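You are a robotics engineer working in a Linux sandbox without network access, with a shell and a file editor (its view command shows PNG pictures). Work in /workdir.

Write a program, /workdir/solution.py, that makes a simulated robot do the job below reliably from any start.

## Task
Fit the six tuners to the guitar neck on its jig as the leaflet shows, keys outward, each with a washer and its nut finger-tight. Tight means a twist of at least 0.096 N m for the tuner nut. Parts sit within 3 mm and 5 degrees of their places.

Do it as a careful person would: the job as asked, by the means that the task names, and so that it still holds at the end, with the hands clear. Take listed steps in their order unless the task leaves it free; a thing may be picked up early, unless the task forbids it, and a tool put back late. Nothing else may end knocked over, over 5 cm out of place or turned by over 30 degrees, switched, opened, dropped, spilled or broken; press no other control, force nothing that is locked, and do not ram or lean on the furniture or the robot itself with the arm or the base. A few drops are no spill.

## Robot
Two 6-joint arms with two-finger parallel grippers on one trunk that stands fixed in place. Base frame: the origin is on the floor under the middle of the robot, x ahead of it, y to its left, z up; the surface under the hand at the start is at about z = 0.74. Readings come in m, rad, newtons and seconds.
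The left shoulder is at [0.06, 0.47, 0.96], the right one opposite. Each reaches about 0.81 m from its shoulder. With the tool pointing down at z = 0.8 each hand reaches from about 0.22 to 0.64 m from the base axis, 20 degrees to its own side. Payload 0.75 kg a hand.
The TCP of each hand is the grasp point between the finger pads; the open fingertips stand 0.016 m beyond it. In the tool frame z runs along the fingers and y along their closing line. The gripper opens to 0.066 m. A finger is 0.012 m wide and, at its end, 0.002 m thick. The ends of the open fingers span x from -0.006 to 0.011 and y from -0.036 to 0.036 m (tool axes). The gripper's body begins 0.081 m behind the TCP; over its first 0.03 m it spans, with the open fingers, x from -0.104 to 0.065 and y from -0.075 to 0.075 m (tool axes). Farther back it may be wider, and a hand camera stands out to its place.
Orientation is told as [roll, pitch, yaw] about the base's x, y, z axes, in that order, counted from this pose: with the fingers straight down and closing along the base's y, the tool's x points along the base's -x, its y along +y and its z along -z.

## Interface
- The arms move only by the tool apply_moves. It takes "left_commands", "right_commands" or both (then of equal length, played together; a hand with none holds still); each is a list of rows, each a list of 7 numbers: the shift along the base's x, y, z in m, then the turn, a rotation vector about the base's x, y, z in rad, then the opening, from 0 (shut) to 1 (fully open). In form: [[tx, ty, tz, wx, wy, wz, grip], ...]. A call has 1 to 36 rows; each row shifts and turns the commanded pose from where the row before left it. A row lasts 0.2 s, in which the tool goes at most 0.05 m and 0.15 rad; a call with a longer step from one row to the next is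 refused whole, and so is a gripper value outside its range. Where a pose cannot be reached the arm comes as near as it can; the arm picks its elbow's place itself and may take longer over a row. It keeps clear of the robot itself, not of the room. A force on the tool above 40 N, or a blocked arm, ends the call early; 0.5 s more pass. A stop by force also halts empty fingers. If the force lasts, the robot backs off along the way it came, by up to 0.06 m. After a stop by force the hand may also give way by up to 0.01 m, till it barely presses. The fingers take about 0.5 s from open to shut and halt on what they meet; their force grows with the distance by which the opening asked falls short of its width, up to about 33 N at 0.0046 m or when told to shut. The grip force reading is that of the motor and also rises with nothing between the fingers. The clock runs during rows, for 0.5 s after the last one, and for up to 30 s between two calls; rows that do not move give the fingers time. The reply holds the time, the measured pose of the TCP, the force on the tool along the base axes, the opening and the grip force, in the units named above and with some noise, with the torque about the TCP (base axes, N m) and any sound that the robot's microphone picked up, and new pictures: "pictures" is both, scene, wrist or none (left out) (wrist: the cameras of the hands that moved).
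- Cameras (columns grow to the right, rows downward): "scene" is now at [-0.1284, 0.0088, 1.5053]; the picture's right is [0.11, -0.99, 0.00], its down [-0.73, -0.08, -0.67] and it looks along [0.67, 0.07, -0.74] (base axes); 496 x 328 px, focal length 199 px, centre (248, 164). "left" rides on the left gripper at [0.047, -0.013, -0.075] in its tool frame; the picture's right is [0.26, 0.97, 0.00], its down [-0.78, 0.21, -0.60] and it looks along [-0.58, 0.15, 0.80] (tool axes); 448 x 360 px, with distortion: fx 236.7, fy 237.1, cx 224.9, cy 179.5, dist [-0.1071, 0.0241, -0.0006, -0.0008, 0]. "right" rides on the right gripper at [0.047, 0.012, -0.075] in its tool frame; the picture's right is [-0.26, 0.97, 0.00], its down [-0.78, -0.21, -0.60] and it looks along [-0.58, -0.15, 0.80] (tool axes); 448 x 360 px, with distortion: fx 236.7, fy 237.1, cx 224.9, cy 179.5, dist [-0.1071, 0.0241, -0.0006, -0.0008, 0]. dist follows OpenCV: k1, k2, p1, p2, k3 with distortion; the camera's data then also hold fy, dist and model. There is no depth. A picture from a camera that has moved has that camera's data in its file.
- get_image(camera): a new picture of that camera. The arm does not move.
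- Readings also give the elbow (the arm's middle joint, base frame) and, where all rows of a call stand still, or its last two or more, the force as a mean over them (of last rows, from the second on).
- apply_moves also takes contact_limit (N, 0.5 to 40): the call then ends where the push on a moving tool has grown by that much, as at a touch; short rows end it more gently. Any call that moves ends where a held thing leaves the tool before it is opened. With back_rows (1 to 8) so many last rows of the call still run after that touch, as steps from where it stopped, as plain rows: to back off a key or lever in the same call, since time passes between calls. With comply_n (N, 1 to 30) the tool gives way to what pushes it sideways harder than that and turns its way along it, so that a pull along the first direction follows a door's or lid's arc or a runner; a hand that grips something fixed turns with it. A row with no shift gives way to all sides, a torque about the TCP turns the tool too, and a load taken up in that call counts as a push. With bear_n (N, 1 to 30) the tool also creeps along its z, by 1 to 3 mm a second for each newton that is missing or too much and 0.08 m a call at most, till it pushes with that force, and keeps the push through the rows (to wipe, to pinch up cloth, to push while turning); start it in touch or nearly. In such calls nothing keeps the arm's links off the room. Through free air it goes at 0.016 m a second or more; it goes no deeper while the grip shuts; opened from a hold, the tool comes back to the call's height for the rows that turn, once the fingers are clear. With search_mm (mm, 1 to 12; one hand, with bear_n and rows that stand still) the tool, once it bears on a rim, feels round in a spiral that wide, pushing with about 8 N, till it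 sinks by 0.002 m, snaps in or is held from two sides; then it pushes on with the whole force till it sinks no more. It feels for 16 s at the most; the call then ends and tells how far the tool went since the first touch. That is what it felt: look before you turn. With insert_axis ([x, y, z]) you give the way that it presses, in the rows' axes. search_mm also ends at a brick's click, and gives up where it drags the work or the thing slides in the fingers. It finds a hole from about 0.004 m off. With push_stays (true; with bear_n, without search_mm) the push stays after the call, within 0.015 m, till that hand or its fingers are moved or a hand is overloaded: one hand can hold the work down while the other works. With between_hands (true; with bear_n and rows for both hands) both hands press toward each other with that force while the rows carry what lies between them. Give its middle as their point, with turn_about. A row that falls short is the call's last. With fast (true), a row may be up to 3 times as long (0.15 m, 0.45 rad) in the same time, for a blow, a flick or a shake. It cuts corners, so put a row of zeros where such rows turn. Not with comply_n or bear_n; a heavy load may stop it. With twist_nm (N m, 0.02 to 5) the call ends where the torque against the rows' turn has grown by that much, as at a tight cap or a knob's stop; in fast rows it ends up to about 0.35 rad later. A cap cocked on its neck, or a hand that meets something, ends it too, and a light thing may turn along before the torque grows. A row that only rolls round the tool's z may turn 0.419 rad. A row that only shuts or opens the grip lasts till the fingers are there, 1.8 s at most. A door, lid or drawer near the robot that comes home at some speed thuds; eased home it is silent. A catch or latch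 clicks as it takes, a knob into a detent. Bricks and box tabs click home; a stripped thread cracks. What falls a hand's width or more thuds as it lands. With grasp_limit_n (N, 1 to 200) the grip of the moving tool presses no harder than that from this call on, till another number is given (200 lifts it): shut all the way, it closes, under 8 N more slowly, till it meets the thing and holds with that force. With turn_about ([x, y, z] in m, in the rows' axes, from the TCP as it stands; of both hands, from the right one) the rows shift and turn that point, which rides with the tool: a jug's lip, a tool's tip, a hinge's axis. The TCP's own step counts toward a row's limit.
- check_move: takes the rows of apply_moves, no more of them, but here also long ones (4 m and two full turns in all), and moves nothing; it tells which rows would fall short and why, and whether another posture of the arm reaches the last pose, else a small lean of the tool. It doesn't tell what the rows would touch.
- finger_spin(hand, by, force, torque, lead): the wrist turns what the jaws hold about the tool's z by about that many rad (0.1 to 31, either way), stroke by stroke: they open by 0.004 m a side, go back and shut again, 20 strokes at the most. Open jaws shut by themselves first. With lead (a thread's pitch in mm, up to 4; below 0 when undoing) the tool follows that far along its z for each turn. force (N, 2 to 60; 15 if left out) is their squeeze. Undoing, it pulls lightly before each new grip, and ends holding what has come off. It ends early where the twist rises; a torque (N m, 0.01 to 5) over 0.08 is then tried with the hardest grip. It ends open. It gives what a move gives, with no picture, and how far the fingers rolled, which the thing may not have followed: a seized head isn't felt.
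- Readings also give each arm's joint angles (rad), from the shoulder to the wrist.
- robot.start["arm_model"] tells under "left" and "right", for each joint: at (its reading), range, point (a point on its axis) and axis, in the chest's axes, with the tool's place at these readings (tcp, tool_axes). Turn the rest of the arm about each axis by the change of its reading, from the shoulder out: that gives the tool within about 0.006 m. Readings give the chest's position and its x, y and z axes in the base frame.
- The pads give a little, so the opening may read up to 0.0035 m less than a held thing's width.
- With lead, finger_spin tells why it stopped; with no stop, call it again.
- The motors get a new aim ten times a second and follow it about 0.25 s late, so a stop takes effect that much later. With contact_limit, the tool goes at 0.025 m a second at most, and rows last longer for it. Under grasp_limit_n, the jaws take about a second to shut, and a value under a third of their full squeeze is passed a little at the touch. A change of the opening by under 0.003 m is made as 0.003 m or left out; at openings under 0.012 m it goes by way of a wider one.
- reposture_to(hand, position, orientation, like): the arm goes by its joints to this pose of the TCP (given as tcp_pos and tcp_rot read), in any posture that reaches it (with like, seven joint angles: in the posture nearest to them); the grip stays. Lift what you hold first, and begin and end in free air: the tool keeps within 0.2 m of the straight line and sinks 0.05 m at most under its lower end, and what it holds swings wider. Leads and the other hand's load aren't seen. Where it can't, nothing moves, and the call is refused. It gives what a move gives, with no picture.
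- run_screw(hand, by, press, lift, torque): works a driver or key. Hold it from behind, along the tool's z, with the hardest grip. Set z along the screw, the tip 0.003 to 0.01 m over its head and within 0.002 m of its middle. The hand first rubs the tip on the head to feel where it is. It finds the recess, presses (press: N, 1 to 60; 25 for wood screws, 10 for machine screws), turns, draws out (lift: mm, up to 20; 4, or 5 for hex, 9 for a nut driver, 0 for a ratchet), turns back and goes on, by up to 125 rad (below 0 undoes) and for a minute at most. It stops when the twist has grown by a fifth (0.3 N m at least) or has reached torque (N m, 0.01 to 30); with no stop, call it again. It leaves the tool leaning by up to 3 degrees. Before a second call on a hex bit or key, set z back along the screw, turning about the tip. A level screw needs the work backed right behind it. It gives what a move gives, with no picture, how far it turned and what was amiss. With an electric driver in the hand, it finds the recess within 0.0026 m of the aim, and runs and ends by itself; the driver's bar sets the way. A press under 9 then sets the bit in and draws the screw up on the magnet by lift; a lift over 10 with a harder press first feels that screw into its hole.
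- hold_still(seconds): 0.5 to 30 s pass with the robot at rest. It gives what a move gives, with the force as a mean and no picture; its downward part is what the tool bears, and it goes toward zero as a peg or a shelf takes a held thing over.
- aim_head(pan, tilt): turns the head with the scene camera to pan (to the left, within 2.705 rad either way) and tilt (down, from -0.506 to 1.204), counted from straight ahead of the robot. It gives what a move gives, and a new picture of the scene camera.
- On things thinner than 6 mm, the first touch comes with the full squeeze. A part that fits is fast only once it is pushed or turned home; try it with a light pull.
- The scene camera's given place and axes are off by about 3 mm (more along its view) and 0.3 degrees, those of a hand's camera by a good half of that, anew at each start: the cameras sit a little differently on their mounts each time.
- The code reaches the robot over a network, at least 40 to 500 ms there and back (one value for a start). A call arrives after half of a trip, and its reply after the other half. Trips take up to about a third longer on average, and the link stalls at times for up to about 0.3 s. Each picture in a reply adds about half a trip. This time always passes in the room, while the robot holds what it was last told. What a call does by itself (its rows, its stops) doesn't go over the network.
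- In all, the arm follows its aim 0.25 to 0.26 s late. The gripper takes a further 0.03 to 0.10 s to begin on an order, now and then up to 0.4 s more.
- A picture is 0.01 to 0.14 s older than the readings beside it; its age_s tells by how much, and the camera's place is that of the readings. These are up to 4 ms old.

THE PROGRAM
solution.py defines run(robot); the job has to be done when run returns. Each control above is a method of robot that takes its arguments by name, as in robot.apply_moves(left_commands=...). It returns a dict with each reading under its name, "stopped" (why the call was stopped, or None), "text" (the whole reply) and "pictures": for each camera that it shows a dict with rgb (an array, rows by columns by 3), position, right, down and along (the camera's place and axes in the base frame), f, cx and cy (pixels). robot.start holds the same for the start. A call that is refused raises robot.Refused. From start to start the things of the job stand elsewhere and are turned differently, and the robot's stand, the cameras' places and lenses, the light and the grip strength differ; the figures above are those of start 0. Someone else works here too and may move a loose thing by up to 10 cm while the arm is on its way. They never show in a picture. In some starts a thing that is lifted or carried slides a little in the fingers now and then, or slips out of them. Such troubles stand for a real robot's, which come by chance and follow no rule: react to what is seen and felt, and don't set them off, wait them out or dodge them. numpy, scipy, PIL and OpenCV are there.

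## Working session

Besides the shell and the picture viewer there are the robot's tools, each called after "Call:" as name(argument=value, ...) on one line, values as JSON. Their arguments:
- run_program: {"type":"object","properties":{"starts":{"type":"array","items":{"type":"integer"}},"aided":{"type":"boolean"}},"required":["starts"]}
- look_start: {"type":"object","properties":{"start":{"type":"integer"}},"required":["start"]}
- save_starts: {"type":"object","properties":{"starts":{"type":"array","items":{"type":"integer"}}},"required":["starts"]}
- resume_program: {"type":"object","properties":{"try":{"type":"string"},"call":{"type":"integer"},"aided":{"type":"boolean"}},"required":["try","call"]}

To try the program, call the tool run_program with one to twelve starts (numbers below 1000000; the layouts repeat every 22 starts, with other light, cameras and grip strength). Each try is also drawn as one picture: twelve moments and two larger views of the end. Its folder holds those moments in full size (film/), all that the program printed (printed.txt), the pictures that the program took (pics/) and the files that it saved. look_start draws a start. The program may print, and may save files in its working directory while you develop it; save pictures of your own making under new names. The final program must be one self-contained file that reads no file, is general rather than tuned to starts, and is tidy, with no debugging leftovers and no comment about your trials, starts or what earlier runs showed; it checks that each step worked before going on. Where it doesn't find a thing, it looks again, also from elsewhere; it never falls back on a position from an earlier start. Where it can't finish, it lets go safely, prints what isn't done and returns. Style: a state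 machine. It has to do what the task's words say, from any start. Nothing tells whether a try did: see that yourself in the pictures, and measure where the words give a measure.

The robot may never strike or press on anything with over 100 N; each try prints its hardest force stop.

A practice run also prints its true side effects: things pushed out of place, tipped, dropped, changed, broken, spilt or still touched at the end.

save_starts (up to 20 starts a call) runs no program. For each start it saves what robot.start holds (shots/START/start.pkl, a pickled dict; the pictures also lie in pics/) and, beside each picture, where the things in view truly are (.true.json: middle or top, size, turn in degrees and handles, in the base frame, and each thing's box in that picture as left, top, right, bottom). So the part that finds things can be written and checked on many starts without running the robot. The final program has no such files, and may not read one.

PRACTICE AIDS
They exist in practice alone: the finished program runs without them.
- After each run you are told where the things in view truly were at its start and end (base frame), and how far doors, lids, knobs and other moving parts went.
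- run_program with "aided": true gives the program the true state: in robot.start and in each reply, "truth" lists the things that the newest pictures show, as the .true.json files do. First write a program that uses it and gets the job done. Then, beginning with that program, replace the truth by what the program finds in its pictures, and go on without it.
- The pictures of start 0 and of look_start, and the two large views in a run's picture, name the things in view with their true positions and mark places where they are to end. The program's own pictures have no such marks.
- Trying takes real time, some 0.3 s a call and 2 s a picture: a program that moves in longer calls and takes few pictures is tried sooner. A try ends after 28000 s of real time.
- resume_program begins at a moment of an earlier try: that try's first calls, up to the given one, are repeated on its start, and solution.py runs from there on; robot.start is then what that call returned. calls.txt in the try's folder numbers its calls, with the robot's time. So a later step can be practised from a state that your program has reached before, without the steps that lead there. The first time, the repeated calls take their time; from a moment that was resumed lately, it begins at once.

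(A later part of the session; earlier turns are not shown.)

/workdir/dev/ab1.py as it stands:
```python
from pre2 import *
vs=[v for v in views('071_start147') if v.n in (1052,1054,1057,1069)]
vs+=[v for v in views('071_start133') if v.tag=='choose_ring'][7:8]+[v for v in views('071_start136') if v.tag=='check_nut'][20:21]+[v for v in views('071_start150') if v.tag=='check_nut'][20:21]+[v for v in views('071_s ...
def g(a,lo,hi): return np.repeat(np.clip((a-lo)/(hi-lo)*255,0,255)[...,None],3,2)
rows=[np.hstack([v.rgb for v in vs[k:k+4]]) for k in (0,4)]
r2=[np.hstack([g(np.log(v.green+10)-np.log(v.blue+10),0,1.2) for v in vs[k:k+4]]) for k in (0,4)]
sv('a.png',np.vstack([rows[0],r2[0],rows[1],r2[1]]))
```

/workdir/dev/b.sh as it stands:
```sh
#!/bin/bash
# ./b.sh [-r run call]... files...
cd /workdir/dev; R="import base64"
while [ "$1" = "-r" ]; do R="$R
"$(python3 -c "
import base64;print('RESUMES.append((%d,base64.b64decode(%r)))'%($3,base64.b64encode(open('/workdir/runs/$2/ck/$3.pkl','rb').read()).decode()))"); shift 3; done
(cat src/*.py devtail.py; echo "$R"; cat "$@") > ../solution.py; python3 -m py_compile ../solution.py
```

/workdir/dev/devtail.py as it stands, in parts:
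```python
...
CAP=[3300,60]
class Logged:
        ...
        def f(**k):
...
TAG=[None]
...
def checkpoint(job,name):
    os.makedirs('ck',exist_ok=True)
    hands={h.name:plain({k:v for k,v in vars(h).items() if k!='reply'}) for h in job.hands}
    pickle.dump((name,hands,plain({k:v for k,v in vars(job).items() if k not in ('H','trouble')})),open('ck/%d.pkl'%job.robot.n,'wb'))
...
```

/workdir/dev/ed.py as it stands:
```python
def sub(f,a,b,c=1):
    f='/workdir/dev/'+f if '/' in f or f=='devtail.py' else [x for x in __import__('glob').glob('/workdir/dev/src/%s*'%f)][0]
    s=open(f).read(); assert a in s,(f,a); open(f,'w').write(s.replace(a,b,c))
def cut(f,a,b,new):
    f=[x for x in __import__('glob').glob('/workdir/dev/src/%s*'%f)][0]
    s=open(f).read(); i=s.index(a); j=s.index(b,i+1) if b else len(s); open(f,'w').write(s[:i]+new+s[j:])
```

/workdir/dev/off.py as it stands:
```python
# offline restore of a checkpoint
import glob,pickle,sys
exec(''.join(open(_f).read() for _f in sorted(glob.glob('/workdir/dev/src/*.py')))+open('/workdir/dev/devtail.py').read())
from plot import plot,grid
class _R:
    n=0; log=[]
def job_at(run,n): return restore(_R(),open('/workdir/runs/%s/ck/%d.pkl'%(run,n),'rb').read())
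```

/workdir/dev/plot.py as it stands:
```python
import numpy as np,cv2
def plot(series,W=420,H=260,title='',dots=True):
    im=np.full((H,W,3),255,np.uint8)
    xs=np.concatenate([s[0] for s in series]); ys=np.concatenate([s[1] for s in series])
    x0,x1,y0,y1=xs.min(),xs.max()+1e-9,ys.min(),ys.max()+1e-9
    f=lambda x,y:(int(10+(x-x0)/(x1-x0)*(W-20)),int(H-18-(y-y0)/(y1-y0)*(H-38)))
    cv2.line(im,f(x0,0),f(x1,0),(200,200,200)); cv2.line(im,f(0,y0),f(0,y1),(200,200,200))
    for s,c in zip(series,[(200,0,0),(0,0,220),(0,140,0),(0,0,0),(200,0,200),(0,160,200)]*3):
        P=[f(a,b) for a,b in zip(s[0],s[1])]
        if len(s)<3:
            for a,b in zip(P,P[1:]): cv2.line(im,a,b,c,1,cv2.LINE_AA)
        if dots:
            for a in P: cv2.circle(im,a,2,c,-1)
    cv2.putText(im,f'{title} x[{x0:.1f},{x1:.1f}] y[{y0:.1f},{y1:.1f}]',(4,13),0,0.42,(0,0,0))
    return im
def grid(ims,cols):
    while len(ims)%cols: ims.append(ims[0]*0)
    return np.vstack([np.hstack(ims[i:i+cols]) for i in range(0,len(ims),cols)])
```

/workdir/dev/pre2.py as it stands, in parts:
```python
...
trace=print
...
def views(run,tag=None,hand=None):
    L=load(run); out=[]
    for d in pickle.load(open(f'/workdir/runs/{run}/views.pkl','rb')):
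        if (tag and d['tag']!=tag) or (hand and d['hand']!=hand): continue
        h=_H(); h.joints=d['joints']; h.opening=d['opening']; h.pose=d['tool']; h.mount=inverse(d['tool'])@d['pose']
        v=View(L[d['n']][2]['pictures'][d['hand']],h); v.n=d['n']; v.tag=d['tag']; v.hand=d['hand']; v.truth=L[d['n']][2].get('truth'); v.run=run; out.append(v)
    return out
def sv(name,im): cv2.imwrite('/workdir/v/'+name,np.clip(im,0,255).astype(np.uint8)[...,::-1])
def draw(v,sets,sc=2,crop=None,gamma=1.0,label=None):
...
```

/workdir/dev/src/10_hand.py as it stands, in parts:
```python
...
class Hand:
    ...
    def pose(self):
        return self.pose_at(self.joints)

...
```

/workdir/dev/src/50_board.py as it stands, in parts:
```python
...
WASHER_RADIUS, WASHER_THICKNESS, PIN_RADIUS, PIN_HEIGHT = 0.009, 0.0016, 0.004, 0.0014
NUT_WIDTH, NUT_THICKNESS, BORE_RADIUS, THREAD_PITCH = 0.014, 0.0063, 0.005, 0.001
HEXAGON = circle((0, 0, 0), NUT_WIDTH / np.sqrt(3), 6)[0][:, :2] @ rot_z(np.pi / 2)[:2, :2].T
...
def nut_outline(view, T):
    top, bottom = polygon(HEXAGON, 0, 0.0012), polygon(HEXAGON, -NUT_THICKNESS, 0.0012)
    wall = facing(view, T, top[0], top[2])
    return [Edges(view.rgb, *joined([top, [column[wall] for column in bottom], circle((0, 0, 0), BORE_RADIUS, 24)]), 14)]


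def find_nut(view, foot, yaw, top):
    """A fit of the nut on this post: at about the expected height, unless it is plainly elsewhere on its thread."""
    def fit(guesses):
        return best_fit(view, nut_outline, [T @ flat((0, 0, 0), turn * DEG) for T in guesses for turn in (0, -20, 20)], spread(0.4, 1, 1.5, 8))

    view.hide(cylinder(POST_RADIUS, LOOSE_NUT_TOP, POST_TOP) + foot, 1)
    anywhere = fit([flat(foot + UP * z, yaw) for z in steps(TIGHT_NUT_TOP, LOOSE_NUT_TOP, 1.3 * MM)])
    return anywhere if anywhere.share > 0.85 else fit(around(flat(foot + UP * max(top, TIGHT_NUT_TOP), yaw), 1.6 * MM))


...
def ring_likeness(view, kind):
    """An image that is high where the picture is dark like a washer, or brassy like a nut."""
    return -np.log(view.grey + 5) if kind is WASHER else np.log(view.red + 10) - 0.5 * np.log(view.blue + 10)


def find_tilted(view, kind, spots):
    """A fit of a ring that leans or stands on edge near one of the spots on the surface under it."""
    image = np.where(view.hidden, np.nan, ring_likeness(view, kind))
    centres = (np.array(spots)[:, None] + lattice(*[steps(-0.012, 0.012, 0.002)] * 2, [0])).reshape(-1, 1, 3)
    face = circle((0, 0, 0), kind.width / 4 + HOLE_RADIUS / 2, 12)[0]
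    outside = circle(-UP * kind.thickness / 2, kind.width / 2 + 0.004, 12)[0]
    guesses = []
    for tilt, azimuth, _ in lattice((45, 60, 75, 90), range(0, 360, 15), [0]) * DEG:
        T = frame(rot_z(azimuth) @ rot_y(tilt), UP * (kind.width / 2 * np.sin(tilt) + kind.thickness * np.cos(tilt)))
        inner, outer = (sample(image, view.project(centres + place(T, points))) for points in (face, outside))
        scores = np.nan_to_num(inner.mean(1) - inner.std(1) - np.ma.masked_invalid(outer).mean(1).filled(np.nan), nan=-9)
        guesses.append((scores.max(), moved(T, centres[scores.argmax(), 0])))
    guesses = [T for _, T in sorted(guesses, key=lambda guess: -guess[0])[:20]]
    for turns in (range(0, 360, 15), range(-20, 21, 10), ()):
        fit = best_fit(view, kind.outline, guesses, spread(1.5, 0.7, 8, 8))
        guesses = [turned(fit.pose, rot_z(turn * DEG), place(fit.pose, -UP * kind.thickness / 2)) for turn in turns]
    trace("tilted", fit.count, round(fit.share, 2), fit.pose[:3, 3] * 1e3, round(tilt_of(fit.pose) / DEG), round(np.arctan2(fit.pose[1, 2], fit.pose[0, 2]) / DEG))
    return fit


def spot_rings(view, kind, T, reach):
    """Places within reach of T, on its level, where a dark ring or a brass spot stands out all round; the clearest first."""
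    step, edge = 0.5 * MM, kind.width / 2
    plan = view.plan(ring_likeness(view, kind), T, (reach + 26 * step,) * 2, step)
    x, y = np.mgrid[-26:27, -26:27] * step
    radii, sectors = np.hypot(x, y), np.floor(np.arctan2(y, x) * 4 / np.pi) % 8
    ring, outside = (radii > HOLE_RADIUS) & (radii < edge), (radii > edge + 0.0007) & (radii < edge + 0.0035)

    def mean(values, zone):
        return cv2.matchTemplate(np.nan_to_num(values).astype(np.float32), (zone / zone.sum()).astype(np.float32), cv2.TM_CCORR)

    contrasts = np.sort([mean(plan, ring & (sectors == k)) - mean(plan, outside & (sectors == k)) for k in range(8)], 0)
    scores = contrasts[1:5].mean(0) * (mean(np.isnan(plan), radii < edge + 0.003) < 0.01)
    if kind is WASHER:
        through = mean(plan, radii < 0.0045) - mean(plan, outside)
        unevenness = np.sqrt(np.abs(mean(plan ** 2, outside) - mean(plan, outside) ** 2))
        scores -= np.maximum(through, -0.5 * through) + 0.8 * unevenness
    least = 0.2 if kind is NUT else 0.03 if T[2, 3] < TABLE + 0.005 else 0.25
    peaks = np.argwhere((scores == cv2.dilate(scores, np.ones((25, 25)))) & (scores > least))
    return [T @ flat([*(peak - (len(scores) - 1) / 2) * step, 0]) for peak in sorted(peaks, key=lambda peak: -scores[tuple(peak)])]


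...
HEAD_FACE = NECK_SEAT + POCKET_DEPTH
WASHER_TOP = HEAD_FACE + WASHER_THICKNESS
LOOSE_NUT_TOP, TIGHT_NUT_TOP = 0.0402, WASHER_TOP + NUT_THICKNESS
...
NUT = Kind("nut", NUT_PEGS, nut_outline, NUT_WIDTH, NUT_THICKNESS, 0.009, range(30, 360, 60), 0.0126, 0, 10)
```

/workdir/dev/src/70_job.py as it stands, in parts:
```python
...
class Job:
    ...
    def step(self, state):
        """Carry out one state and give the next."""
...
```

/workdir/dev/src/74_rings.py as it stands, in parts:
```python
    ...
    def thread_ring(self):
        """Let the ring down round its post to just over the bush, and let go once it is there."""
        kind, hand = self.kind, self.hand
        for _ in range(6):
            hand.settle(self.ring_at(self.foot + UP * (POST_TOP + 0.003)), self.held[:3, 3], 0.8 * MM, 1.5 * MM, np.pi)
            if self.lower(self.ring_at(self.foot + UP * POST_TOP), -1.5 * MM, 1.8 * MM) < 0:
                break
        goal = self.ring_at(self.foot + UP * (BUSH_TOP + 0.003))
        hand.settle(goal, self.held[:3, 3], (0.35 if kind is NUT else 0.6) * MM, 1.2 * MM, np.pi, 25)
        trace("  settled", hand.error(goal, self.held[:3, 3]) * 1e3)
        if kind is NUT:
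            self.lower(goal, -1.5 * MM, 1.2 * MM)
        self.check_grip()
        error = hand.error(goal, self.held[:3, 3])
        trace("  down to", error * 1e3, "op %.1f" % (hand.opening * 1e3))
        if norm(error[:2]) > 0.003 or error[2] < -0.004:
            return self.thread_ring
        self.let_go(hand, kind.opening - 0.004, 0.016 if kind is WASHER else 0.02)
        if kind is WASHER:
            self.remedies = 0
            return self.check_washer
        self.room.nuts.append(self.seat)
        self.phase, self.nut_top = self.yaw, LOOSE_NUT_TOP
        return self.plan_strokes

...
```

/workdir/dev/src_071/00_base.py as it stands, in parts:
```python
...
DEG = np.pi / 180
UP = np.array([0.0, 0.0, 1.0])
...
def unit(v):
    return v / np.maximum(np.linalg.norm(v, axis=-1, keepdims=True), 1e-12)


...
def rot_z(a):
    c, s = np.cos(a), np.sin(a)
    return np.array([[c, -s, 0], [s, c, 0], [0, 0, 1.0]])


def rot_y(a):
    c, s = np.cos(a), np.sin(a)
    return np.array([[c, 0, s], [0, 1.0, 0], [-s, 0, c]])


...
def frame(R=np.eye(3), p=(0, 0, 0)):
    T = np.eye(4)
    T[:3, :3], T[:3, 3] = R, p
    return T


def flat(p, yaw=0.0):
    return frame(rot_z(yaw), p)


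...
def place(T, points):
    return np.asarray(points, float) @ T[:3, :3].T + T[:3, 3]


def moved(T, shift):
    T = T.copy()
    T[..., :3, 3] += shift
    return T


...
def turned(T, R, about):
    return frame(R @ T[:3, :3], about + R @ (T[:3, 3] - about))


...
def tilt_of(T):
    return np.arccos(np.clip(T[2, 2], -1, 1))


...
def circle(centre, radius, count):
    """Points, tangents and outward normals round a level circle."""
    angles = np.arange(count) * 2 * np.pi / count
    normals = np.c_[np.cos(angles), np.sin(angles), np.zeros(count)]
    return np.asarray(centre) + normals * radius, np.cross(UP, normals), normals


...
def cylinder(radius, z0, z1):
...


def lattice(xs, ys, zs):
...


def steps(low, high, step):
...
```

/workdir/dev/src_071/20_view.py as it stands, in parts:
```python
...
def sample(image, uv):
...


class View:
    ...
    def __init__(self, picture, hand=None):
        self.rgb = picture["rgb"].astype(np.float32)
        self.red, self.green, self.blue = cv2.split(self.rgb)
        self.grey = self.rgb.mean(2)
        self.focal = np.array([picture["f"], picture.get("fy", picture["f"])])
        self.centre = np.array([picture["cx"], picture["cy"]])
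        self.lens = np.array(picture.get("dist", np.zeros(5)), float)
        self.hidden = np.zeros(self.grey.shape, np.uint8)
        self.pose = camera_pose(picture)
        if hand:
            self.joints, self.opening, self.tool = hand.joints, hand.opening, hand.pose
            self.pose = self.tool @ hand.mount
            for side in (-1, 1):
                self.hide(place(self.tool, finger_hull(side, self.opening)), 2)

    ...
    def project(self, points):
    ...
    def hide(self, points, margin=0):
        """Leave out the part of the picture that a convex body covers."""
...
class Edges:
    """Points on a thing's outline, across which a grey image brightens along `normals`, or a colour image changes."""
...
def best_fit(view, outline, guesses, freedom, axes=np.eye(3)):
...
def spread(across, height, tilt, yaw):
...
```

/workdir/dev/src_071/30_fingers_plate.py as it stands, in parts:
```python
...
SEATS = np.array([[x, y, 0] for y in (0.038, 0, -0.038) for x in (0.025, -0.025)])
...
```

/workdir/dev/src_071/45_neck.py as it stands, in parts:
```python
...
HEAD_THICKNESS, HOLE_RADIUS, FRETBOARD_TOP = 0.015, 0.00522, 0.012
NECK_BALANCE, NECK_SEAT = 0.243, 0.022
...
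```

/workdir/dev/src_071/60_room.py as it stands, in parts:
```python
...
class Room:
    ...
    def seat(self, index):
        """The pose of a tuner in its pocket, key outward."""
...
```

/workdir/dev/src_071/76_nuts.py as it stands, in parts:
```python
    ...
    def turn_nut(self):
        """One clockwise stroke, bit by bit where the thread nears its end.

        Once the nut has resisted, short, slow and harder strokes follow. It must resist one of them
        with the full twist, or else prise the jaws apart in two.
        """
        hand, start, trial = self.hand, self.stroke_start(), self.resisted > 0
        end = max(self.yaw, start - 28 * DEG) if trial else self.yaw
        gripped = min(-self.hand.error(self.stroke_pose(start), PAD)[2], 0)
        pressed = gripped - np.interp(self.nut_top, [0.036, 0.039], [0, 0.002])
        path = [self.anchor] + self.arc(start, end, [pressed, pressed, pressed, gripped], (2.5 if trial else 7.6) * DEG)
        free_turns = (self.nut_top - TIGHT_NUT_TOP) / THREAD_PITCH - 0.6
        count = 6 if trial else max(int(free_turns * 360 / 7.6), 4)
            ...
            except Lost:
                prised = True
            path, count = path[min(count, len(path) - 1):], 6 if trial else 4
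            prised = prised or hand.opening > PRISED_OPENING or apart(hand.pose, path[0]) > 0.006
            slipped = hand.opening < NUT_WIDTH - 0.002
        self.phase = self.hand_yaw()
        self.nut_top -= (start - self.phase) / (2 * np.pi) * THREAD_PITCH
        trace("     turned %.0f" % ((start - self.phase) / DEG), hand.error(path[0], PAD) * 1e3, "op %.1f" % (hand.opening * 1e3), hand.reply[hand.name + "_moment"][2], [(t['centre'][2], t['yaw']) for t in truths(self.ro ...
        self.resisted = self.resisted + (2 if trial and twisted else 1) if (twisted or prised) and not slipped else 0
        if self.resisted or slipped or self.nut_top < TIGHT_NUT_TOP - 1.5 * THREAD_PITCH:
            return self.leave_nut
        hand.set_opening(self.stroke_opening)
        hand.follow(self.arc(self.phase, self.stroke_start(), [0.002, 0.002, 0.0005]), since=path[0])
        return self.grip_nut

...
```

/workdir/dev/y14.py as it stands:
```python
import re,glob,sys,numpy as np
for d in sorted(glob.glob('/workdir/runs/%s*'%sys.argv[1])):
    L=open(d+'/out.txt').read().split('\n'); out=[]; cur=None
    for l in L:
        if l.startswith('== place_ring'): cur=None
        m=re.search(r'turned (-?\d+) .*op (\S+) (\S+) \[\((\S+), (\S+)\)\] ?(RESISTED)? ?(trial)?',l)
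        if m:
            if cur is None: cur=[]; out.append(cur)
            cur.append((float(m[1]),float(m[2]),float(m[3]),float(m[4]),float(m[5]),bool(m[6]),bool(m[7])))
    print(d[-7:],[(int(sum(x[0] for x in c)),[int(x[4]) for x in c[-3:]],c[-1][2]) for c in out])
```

View /workdir/v/a.png

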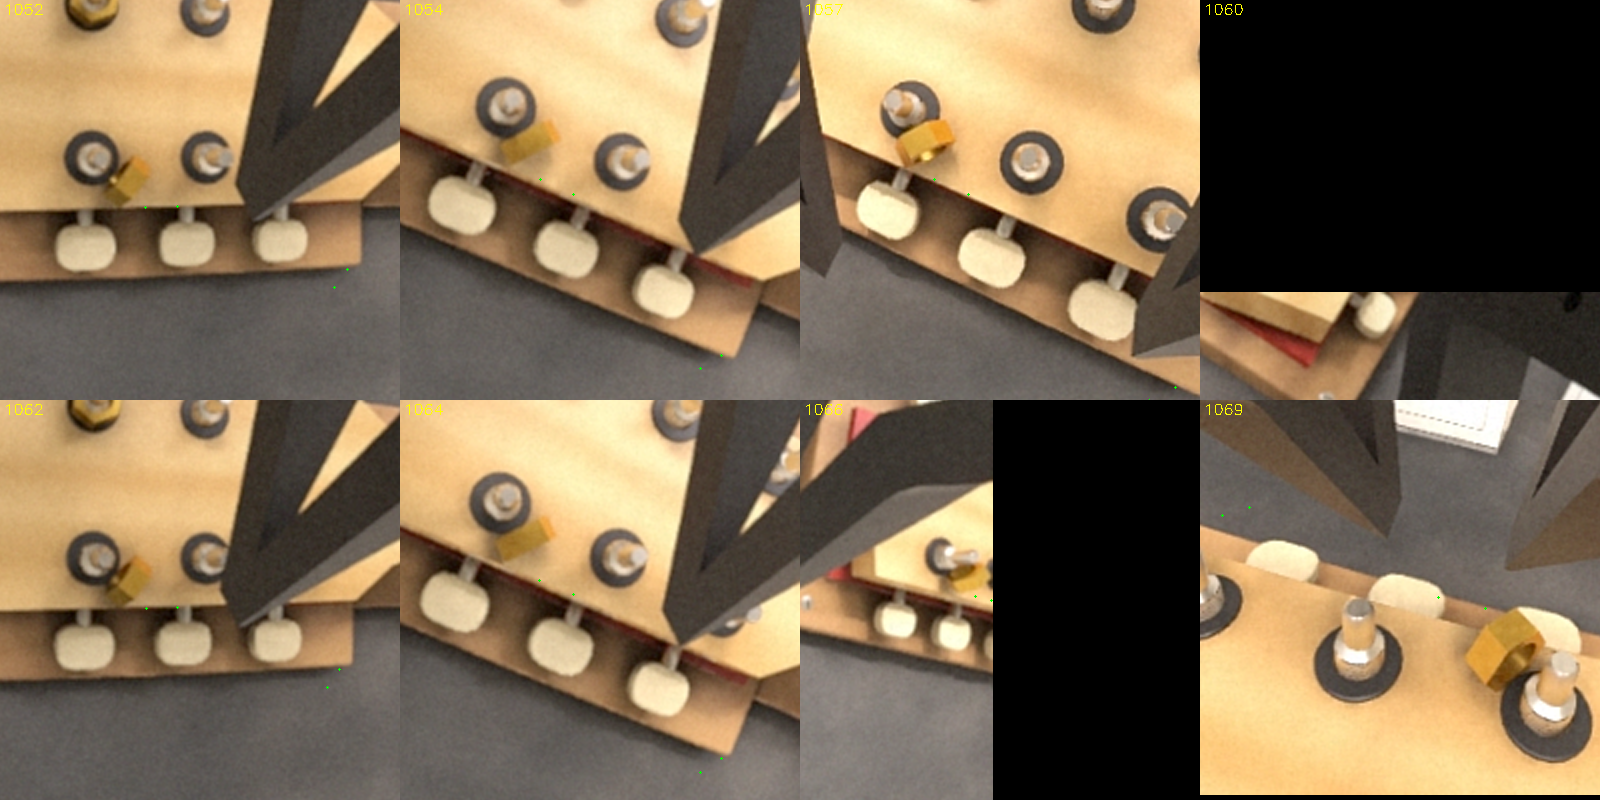

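```bash
cd /workdir/dev; sed -i "s/^vs+=.*/vs+=[[v for v in views('071_start%d'%s) if v.tag=='check_nut'][9] for s in (133,136,150,146)]/" ab1.py; python3 ab1.py; grep -h "SLIP" ../runs/071_start*/out.txt ../runs/067*/out.txt | grep -o "\[(0.*" | sort | uniq -c | sort -rn | head -20; python3 y14.py 071 | cut -c1-200
```

```text
     15 [(0.783, -170.0)] RESISTED   SLIP
      6 [(0.783, -169.0)] RESISTED   SLIP
      4 [(0.783, -90.0)] RESISTED   SLIP
      3 [(0.783, -98.0)] RESISTED   SLIP
      2 [(0.783, -52.0)]    SLIP
      2 [(0.783, -21.0)]    SLIP
      2 [(0.783, -134.0)] RESISTED   SLIP
      1 [(0.788, -114.0)] RESISTED   SLIP
      1 [(0.784, -49.0)]    SLIP
      1 [(0.783, 170.0)] RESISTED   SLIP
      1 [(0.783, -97.0)]  trial  SLIP
      1 [(0.783, -84.0)]    SLIP
      1 [(0.783, -57.0)] RESISTED   SLIP
      1 [(0.783, -55.0)] RESISTED   SLIP
      1 [(0.783, -53.0)]  trial  SLIP
      1 [(0.783, -52.0)]  trial  SLIP
      1 [(0.783, -50.0)]    SLIP
      1 [(0.783, -49.0)]  trial  SLIP
      1 [(0.783, -49.0)]    SLIP
      1 [(0.783, -35.0)] RESISTED   SLIP
tart133 [(2240, [-97, -113, -114], 0.38), (2879, [-170, -170, -170], -0.2), (12, [-49], -0.07), (2210, [-50, -69, -75], -0.04)]
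tart136 [(2216, [52, 34, 33], -0.02), (2217, [125, 46, 45], -0.11), (2227, [-125, 165, 163], 0.03), (2221, [-10, 49, -82], 0.23), (2216, [-15, 44, -81], 0.25), (2204, [-48, -57, -61], -0.07)]
tart137 [(2224, [-120, 170, 166], -0.21), (2542, [-114, -133, -133], -0.07), (2204, [-50, -104, -108], -0.16)]
tart138 [(2219, [35, -30, -30], 0.01), (2249, [-152, -153, -153], -0.06), (2231, [40, -52, -53], -0.02), (2223, [40, -4, -4], -0.06), (2188, [45, 16, 6], -0.05), (2219, [-15, -61, -62], 0.03)]
tart140 []
tart142 [(2209, [-49, -64, -65], -0.03), (2228, [-34, -70, -70], -0.14), (2245, [-24, -79, -79], -0.01), (2183, [-79, -100, -102], -0.19), (2215, [-20, -63, -63], -0.1), (2212, [-79, -124, -124], -0.1
tart143 []
tart144 [(2211, [41, -99, -100], -0.07), (2267, [-113, -116, -116], -0.05), (2220, [-98, -109, -109], -0.03), (2202, [16, -39, -41], -0.03), (2205, [-49, -105, -114], 0.0)]
tart146 [(2195, [-60, -144, -146], 0.01), (2206, [-24, -51, -62], 0.02), (2208, [136, 87, 75], 0.02), (2204, [61, -43, -44], -0.06), (2216, [30, -47, -48], -0.06), (2214, [21, -56, -61], -0.06)]
tart147 [(2241, [-146, -156, -158], 0.02)]
tart150 [(2242, [121, 7, 5], -0.04), (2223, [-160, 157, 155], -0.23), (2257, [83, 83, 82], 0.08), (2202, [152, 147, 144], -0.15), (2326, [-135, -23, -25], -0.24), (2227, [-105, 135, 65], 0.19)]
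tart151 [(2195, [-14, -131, -133], -0.12), (2198, [170, 88, 85], 0.0), (2203, [-49, -90, -93], -0.16), (2258, [141, 31, 26], -0.07), (2207, [-84, 156, 83], 0.15), (2373, [-176, 169, 167], -0.05)]
```

View /workdir/v/a.png

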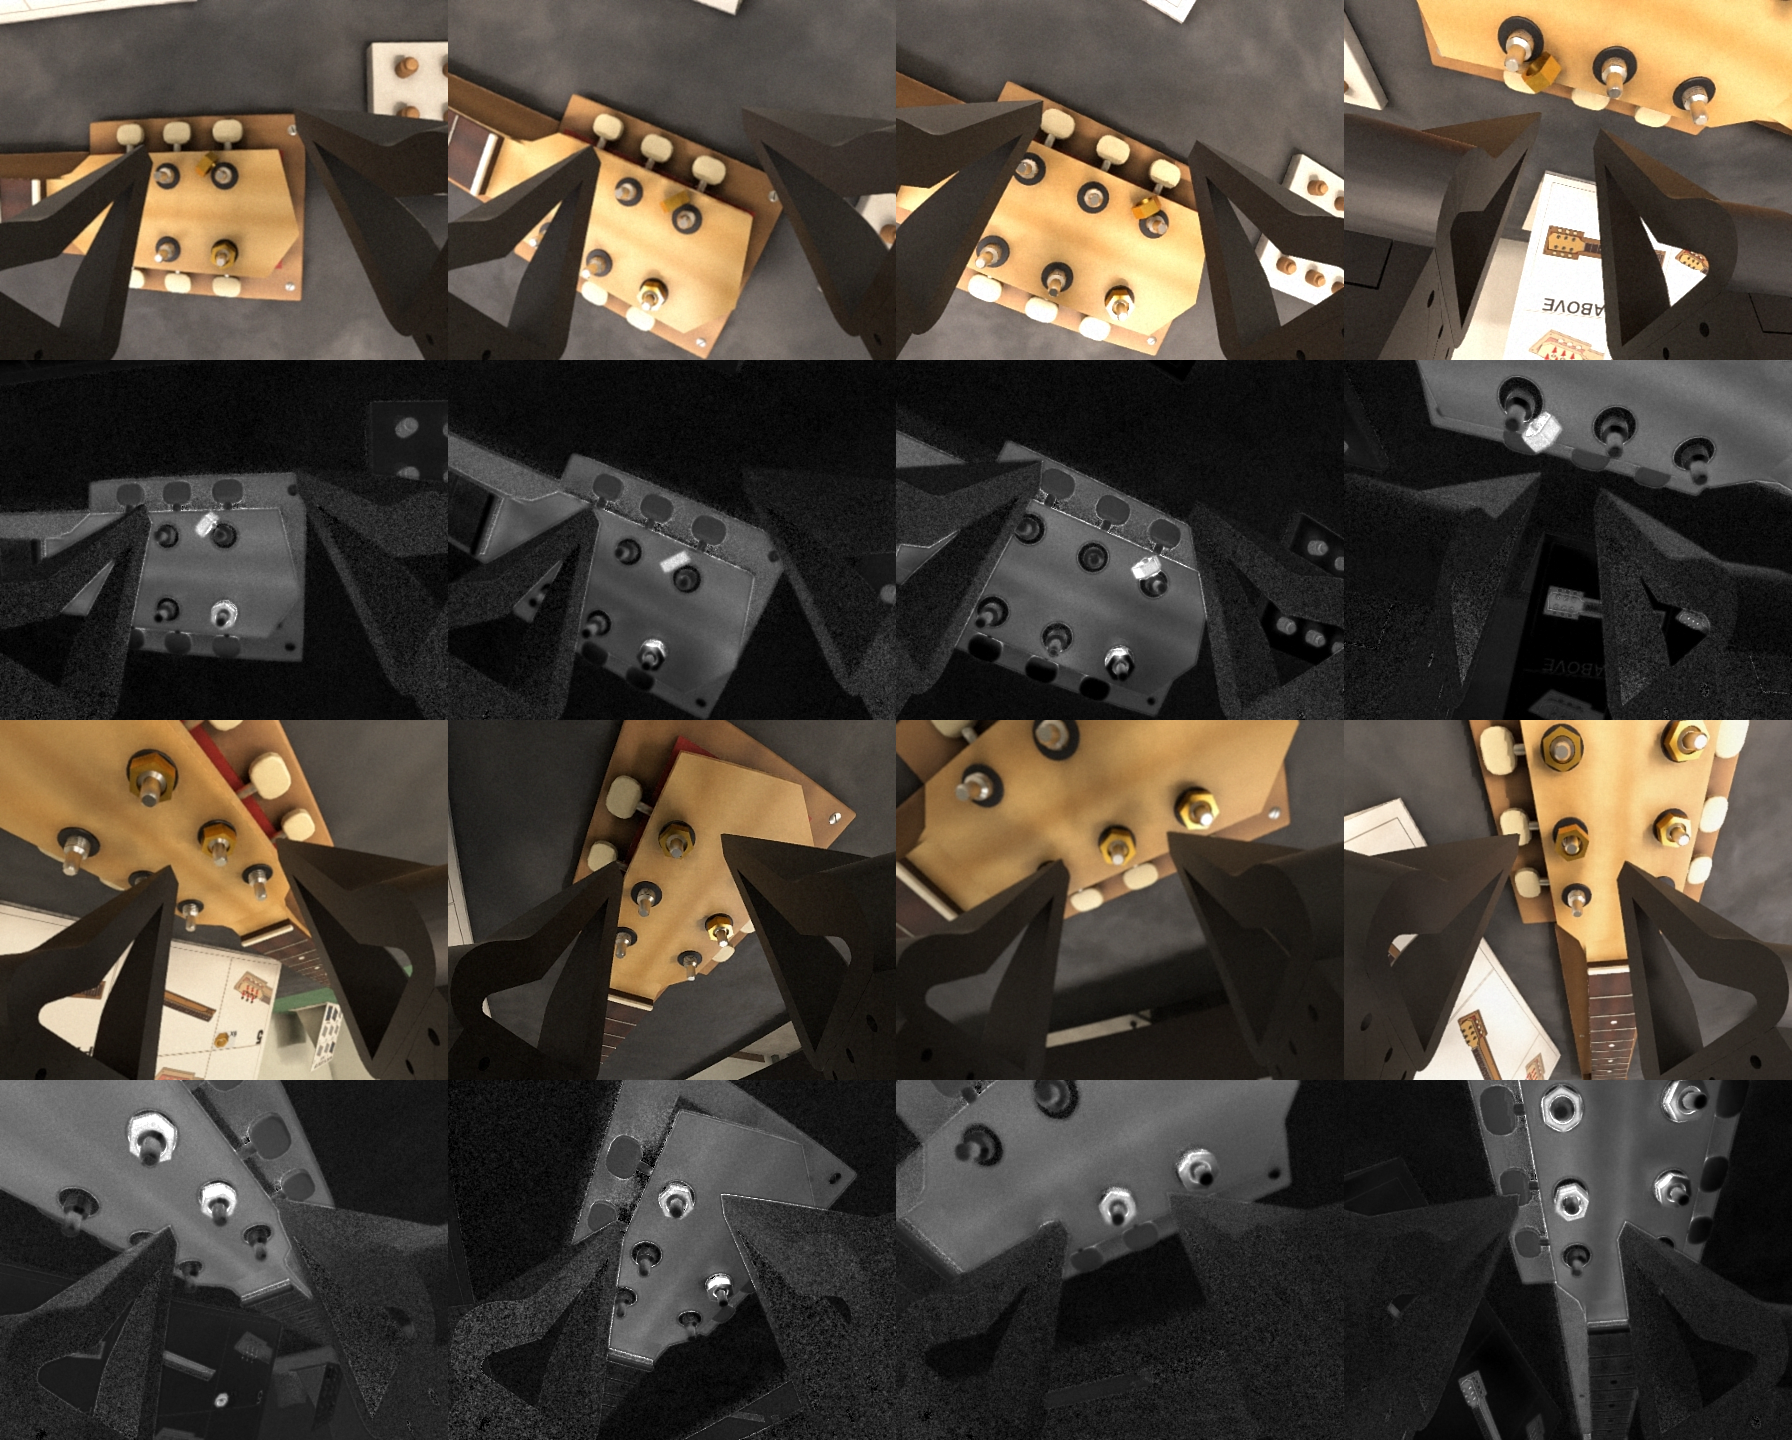

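```bash
cd /workdir/dev; cat > p.py <<'E'
from ed import *
sub('50',"np.log(view.red + 10) - 0.5 * np.log(view.blue + 10)","np.log(view.green + 10) - np.log(view.blue + 10)")
cut('50','def find_tilted(view, kind, spots):','def spot_rings(','''def find_tilted(view, kind, spots):
    """A fit of a ring that leans or stands on edge near one of the spots on the surface under it."""
    image = np.where(view.hidden, np.nan, ring_likeness(view, kind))
    centres = (np.array(spots)[:, None] + lattice(*[steps(-0.014, 0.014, 0.002)] * 2, [0])).reshape(-1, 1, 3)
    face = circle((0, 0, 0), kind.width / 4 + HOLE_RADIUS / 2, 12)[0]
    outside = circle(-UP * kind.thickness / 2, kind.width / 2 + 0.004, 12)[0]

    def contrast(T, shifts=np.zeros((1, 1, 3))):
        inner, outer = (sample(image, view.project(shifts + place(T, points))) for points in (face, outside))
        return np.nan_to_num(inner.mean(1) - inner.std(1) - np.ma.masked_invalid(outer).mean(1).filled(np.nan), nan=-9)

    guesses = []
    for tilt, azimuth, _ in lattice((45, 60, 75, 90), range(0, 360, 15), [0]) * DEG:
        T = frame(rot_z(azimuth) @ rot_y(tilt), UP * (kind.width / 2 * np.sin(tilt) + kind.thickness * np.cos(tilt)))
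        guesses.append(moved(T, centres[contrast(T, centres).argmax(), 0]))
    guesses = sorted(guesses, key=lambda T: -contrast(T)[0])[:20]
    for turns in (range(0, 360, 15), range(-20, 21, 10), ()):
        fit = best_fit(view, kind.outline, guesses, spread(1.5, 0.7, 8, 8))
        guesses = [turned(fit.pose, rot_z(turn * DEG), place(fit.pose, -UP * kind.thickness / 2)) for turn in turns]
    trace("tilted", fit.count, round(fit.share, 2), fit.pose[:3, 3] * 1e3, round(tilt_of(fit.pose) / DEG), round(np.arctan2(fit.pose[1, 2], fit.pose[0, 2]) / DEG), contrast(fit.pose))
    return fit


''')
sub('76','''        self.resisted = self.resisted + (2 if trial and twisted else 1) if (twisted or prised) and not slipped else 0
''','''        evidence = 0.5 if slipped else 2 if trial and twisted else 1 if twisted or prised else 0
        self.resisted = self.resisted + evidence if evidence else 0
''')
sub('76',"if self.resisted or slipped or self.nut_top","if self.resisted or self.nut_top")
sub('76',"""It must resist one of them
        with the full twist, or else prise the jaws apart in two.""","""It must resist one of them
        with the full twist, prise the jaws apart in two, or shed them in four without having turned.""")
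E
python3 p.py; cat > ab2.py <<'E'
from off import *
import pre2,time
from pre2 import views,draw,sv
job,name=job_at('071_start147',1049); room=job.room
vs=[v for v in views('071_start147') if v.n in (1052,1054,1057,1062,1064,1069,1077,1080)]
ims=[]
for v in vs:
    spots=place(room.plate,SEATS+UP*NECK_SEAT)
    for k in room.washers: v.hide(place(room.seat(k), cylinder(WASHER_RADIUS, HEAD_FACE, TIGHT_NUT_TOP if k in room.tight else WASHER_TOP)), 2)
    t=time.time(); f=find_tilted(v,NUT,spots); print(v.n,place(f.pose,-UP*NUT_THICKNESS/2)*1e3,time.time()-t,[T[:2,3]*1e3 for T in spot_rings(v,NUT,flat([0.52,0.04,room.neck[2,3]+NUT_THICKNESS]),0.1)])
    ims.append(draw(v,[place(f.pose,nut_outline(v,f.pose)[0].points)],4,crop=([0.525,0.038,0.785],50)))
sv('a.png',np.vstack([np.hstack(ims[:4]),np.hstack(ims[4:])]))
E
python3 ab2.py
```

```text
tilted 52 0.7 [525.83  39.57 786.38] 76 50 [-0.21]
1052 [523.86  37.23 785.62] 0.8975584506988525 []
tilted 64 0.82 [525.24  37.93 785.06] 91 -129 [0.17]
1054 [527.24  40.36 785.09] 0.9041380882263184 []
tilted 70 0.9 [532.12  93.07 785.15] 92 -179 [0.11]
1057 [535.27  93.12 785.26] 0.9186315536499023 []
tilted 49 0.63 [524.52  41.   785.01] 74 57 [-0.24]
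1062 [522.87  38.45 784.16] 0.8759236335754395 []
tilted 68 0.94 [532.59 102.78 786.31] 87 -177 [0.11]
1064 [535.73 102.95 786.16] 0.9058058261871338 []
tilted 38 0.59 [523.06  35.09 785.  ] 79 69 [0.41]
1069 [521.96  32.21 784.38] 0.9633965492248535 []
tilted 60 0.85 [456.63  14.61 787.05] 59 179 [0.05]
1077 [459.33  14.54 785.44] 0.9524061679840088 []
tilted 28 0.78 [505.23  57.93 785.08] 103 139 [-9.]
1080 [507.56  55.93 785.78] 0.9301626682281494 []
```

View /workdir/v/a.png

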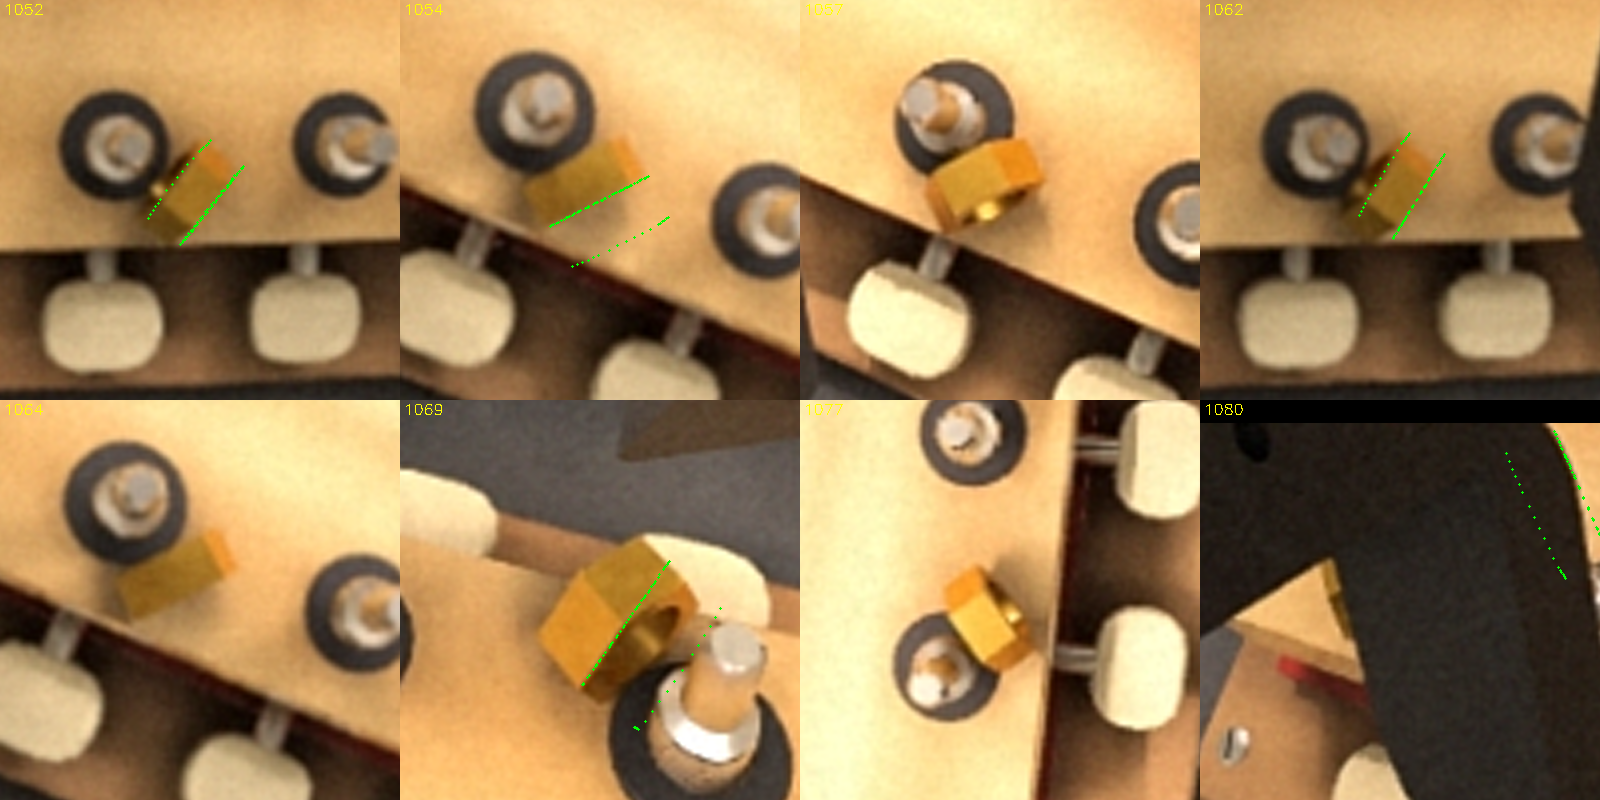

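```bash
cd /workdir/dev; sed -n 1,21p src/50_board.py; cat > p.py <<'E'
from ed import *
sub('50','''def find_nut(view, foot, yaw, top):''','''def nut_silhouette(view, T):
    """The outline of a nut that may be seen from any side."""
    corners = np.array([[*corner[:2], z] for corner in HEXAGON for z in (0, -NUT_THICKNESS)])
    hull = corners[cv2.convexHull(view.project(place(T, corners)).astype(np.float32), returnPoints=False)[:, 0]]
    sides = np.roll(hull, -1, 0) - hull
    points = np.vstack([hull + k * sides for k in np.linspace(0.15, 0.85, 6)])
    return [Edges(view.brass, points, np.tile(unit(sides), (6, 1)), corners.mean(0) - points, 0.15)]


def find_nut(view, foot, yaw, top):''')
sub('50',"np.log(view.green + 10) - np.log(view.blue + 10)","view.brass")
sub('20',"""        self.grey = self.rgb.mean(2)
""","""        self.grey, self.brass = self.rgb.mean(2), np.log((self.green + 10) / (self.blue + 10))
""")
sub('50',"fit = best_fit(view, kind.outline, guesses, spread(1.5, 0.7, 8, 8))","fit = best_fit(view, nut_silhouette if kind is NUT else washer_outline, guesses, spread(1.5, 0.7, 8, 8))")
sub('50',"""    for turns in (range(0, 360, 15), range(-20, 21, 10), ()):
""","""    if kind is NUT:
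        guesses += [T @ flat((0, 0, 0), 30 * DEG) for T in guesses]
    for turns in (range(0, 360, 15), range(-20, 21, 10), ()):
""")
sub('74',"""            for k in room.washers:
                view.hide(place(room.seat(k), cylinder(WASHER_RADIUS, HEAD_FACE, TIGHT_NUT_TOP if k in room.nuts else WASHER_TOP)), 2)
""","""            for k in room.nuts if kind is NUT else room.washers:
                view.hide(place(room.seat(k), cylinder(WASHER_RADIUS, HEAD_FACE, TIGHT_NUT_TOP if kind is NUT else WASHER_TOP)), 2)
""")
E
python3 p.py; sed -i 's/for k in room.washers: v.hide/for k in room.tight: v.hide/; s/nut_outline/nut_silhouette/' ab2.py; python3 ab2.py
```

```text
# ---------------------------------------------------------------- the peg board, washers and nuts
# A washer's or nut's frame stands in the middle of its top face; a nut has flats towards +x and -x.

BOARD, BOARD_TOP, PEG_TOP = rectangle(-0.0725, 0.0725, -0.055, 0.055), TABLE + 0.012, 0.008
WASHER_RADIUS, WASHER_THICKNESS, PIN_RADIUS, PIN_HEIGHT = 0.009, 0.0016, 0.004, 0.0014
NUT_WIDTH, NUT_THICKNESS, BORE_RADIUS, THREAD_PITCH = 0.014, 0.0063, 0.005, 0.001
HEXAGON = circle((0, 0, 0), NUT_WIDTH / np.sqrt(3), 6)[0][:, :2] @ rot_z(np.pi / 2)[:2, :2].T
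WASHER_PEGS = lattice([-0.051, -0.017], [-0.034, 0, 0.034], [PEG_TOP + WASHER_THICKNESS])
NUT_PEGS = lattice([0.017, 0.051], [-0.034, 0, 0.034], [PEG_TOP + NUT_THICKNESS])
ALL_PEGS = np.vstack([WASHER_PEGS, NUT_PEGS])
BOARD_POINTS = np.vstack([lattice(steps(-0.0725, 0.0725, 0.005), steps(-0.055, 0.055, 0.005), [0]),
                          *[circle([*peg[:2], PEG_TOP + 0.002], 0.0065, 8)[0] for peg in ALL_PEGS]])
BOARD_PATTERN = Pattern(3 * MM, (grown(BOARD, 0.015), -1), (BOARD, 1),
                        *[(disc(peg, 0.011), 0) for peg in ALL_PEGS])


def board_outline(view, T):
    points, tangents, normals = polygon(BOARD, 0, 0.005, 0.06)
    wall = facing(view, T, points, normals)
    return [Edges(view.blue, points[k], tangents[k], -normals[k], 20, weight) for k, weight in ((~wall, 1.0), (wall, 0.2))]

tilted 45 0.94 [525.96  37.77 787.26] 71 48 [0.05]
1052 [523.98  35.54 786.23] 0.9183189868927002 [array([522.5,  35.5])]
tilted 29 0.6 [521.3   32.67 786.24] 81 -134 [-0.22]
1054 [523.45  34.92 785.75] 0.8703567981719971 []
tilted 26 0.54 [517.28  34.51 786.66] 77 162 [-0.45]
1057 [520.2   33.58 785.95] 0.8568849563598633 [array([524. ,  34.5])]
tilted 30 0.62 [524.63  36.62 787.27] 52 44 [0.31]
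1062 [522.85  34.89 785.33] 0.8375451564788818 [array([524.,  37.])]
tilted 43 0.9 [521.25  30.91 786.41] 88 -131 [-0.18]
1064 [523.33  33.27 786.29] 0.8273355960845947 []
tilted 36 0.75 [523.72  38.66 787.27] 58 74 [0.21]
1069 [522.98  36.1  785.59] 0.7947168350219727 [array([524.,  35.])]
tilted 37 0.77 [525.75  36.76 786.47] 85 41 [0.14]
1077 [523.39  34.69 786.2 ] 0.8420140743255615 [array([523.5,  35. ])]
tilted 15 0.31 [530.53  91.91 786.42] 79 -85 [0.02]
1080 [530.25  94.99 785.82] 0.7848446369171143 []
```

View /workdir/v/a.png

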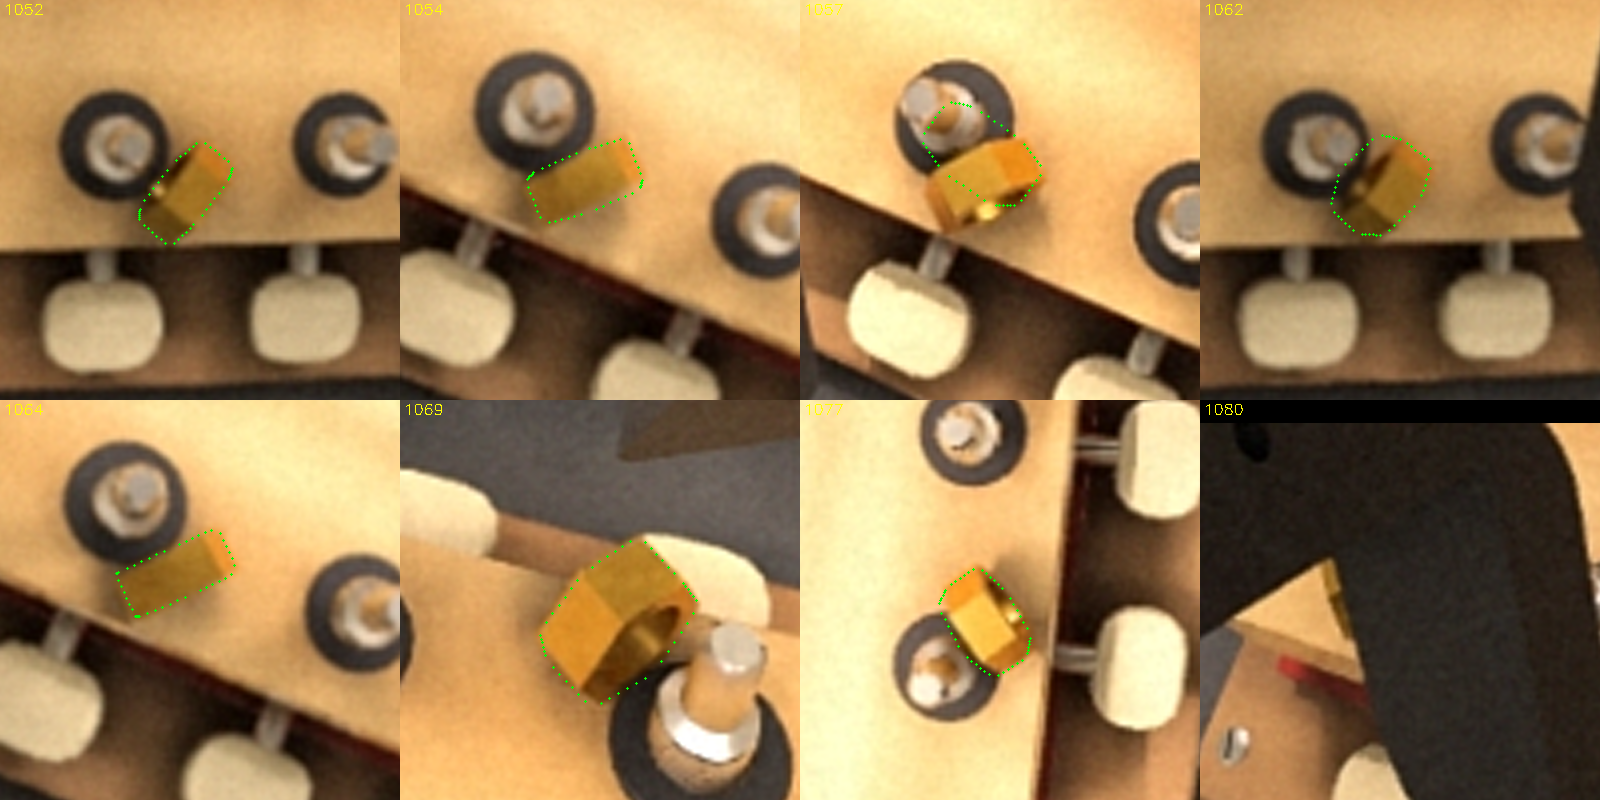

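```bash
cd /workdir/dev; cat > p.py <<'E'
from ed import *
sub('50',"""    face = circle((0, 0, 0), kind.width / 4 + HOLE_RADIUS / 2, 12)[0]
    outside = circle(-UP * kind.thickness / 2, kind.width / 2 + 0.004, 12)[0]
""","""    face, outside = (circle(-UP * kind.thickness / 2, radius, 12)[0] for radius in (kind.width / 4 + HOLE_RADIUS / 2, kind.width / 2 + 0.004))
""")
E
python3 p.py; python3 ab2.py; cat > x10.py <<'E'
@dev
def run(job,name):
    CAP[0]=330
    state=getattr(job,name)
    while state and state.__name__!='grip_nut':
        TAG[0]=state.__name__; checkpoint(job,state.__name__); print('== %s [%d]'%(state.__name__,job.robot.n))
        state=job.step(state)
E
./b.sh -r 071_start147 1049 x10.py
```

```text
tilted 45 0.94 [521.64  33.44 784.58] 93 -131 [0.24]
1052 [523.69  35.83 784.74] 0.8850231170654297 [array([522.5,  35.5])]
tilted 37 0.77 [526.01  36.84 784.98] 88 46 [0.24]
1054 [523.82  34.58 784.87] 0.9479694366455078 []
tilted 36 0.75 [521.95  32.11 784.72] 94 -126 [0.19]
1057 [523.78  34.66 784.94] 0.9303293228149414 [array([524. ,  34.5])]
tilted 44 0.92 [521.69  33.31 784.56] 93 -130 [0.2]
1062 [523.71  35.73 784.73] 0.909477710723877 [array([524.,  37.])]
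tilted 43 0.9 [525.54  35.81 786.31] 90 48 [0.25]
1064 [523.45  33.45 786.3 ] 0.9078681468963623 []
tilted 36 0.75 [524.16  38.71 786.68] 59 74 [0.28]
1069 [523.44  36.1  785.08] 0.8815302848815918 [array([524.,  35.])]
tilted 38 0.79 [521.33  32.99 786.98] 53 -145 [0.24]
1077 [523.4   34.44 785.1 ] 0.9052448272705078 [array([523.5,  35. ])]
tilted 15 0.31 [530.53  91.91 786.42] 79 -85 [0.02]
1080 [530.25  94.99 785.82] 0.8519952297210693 []
```

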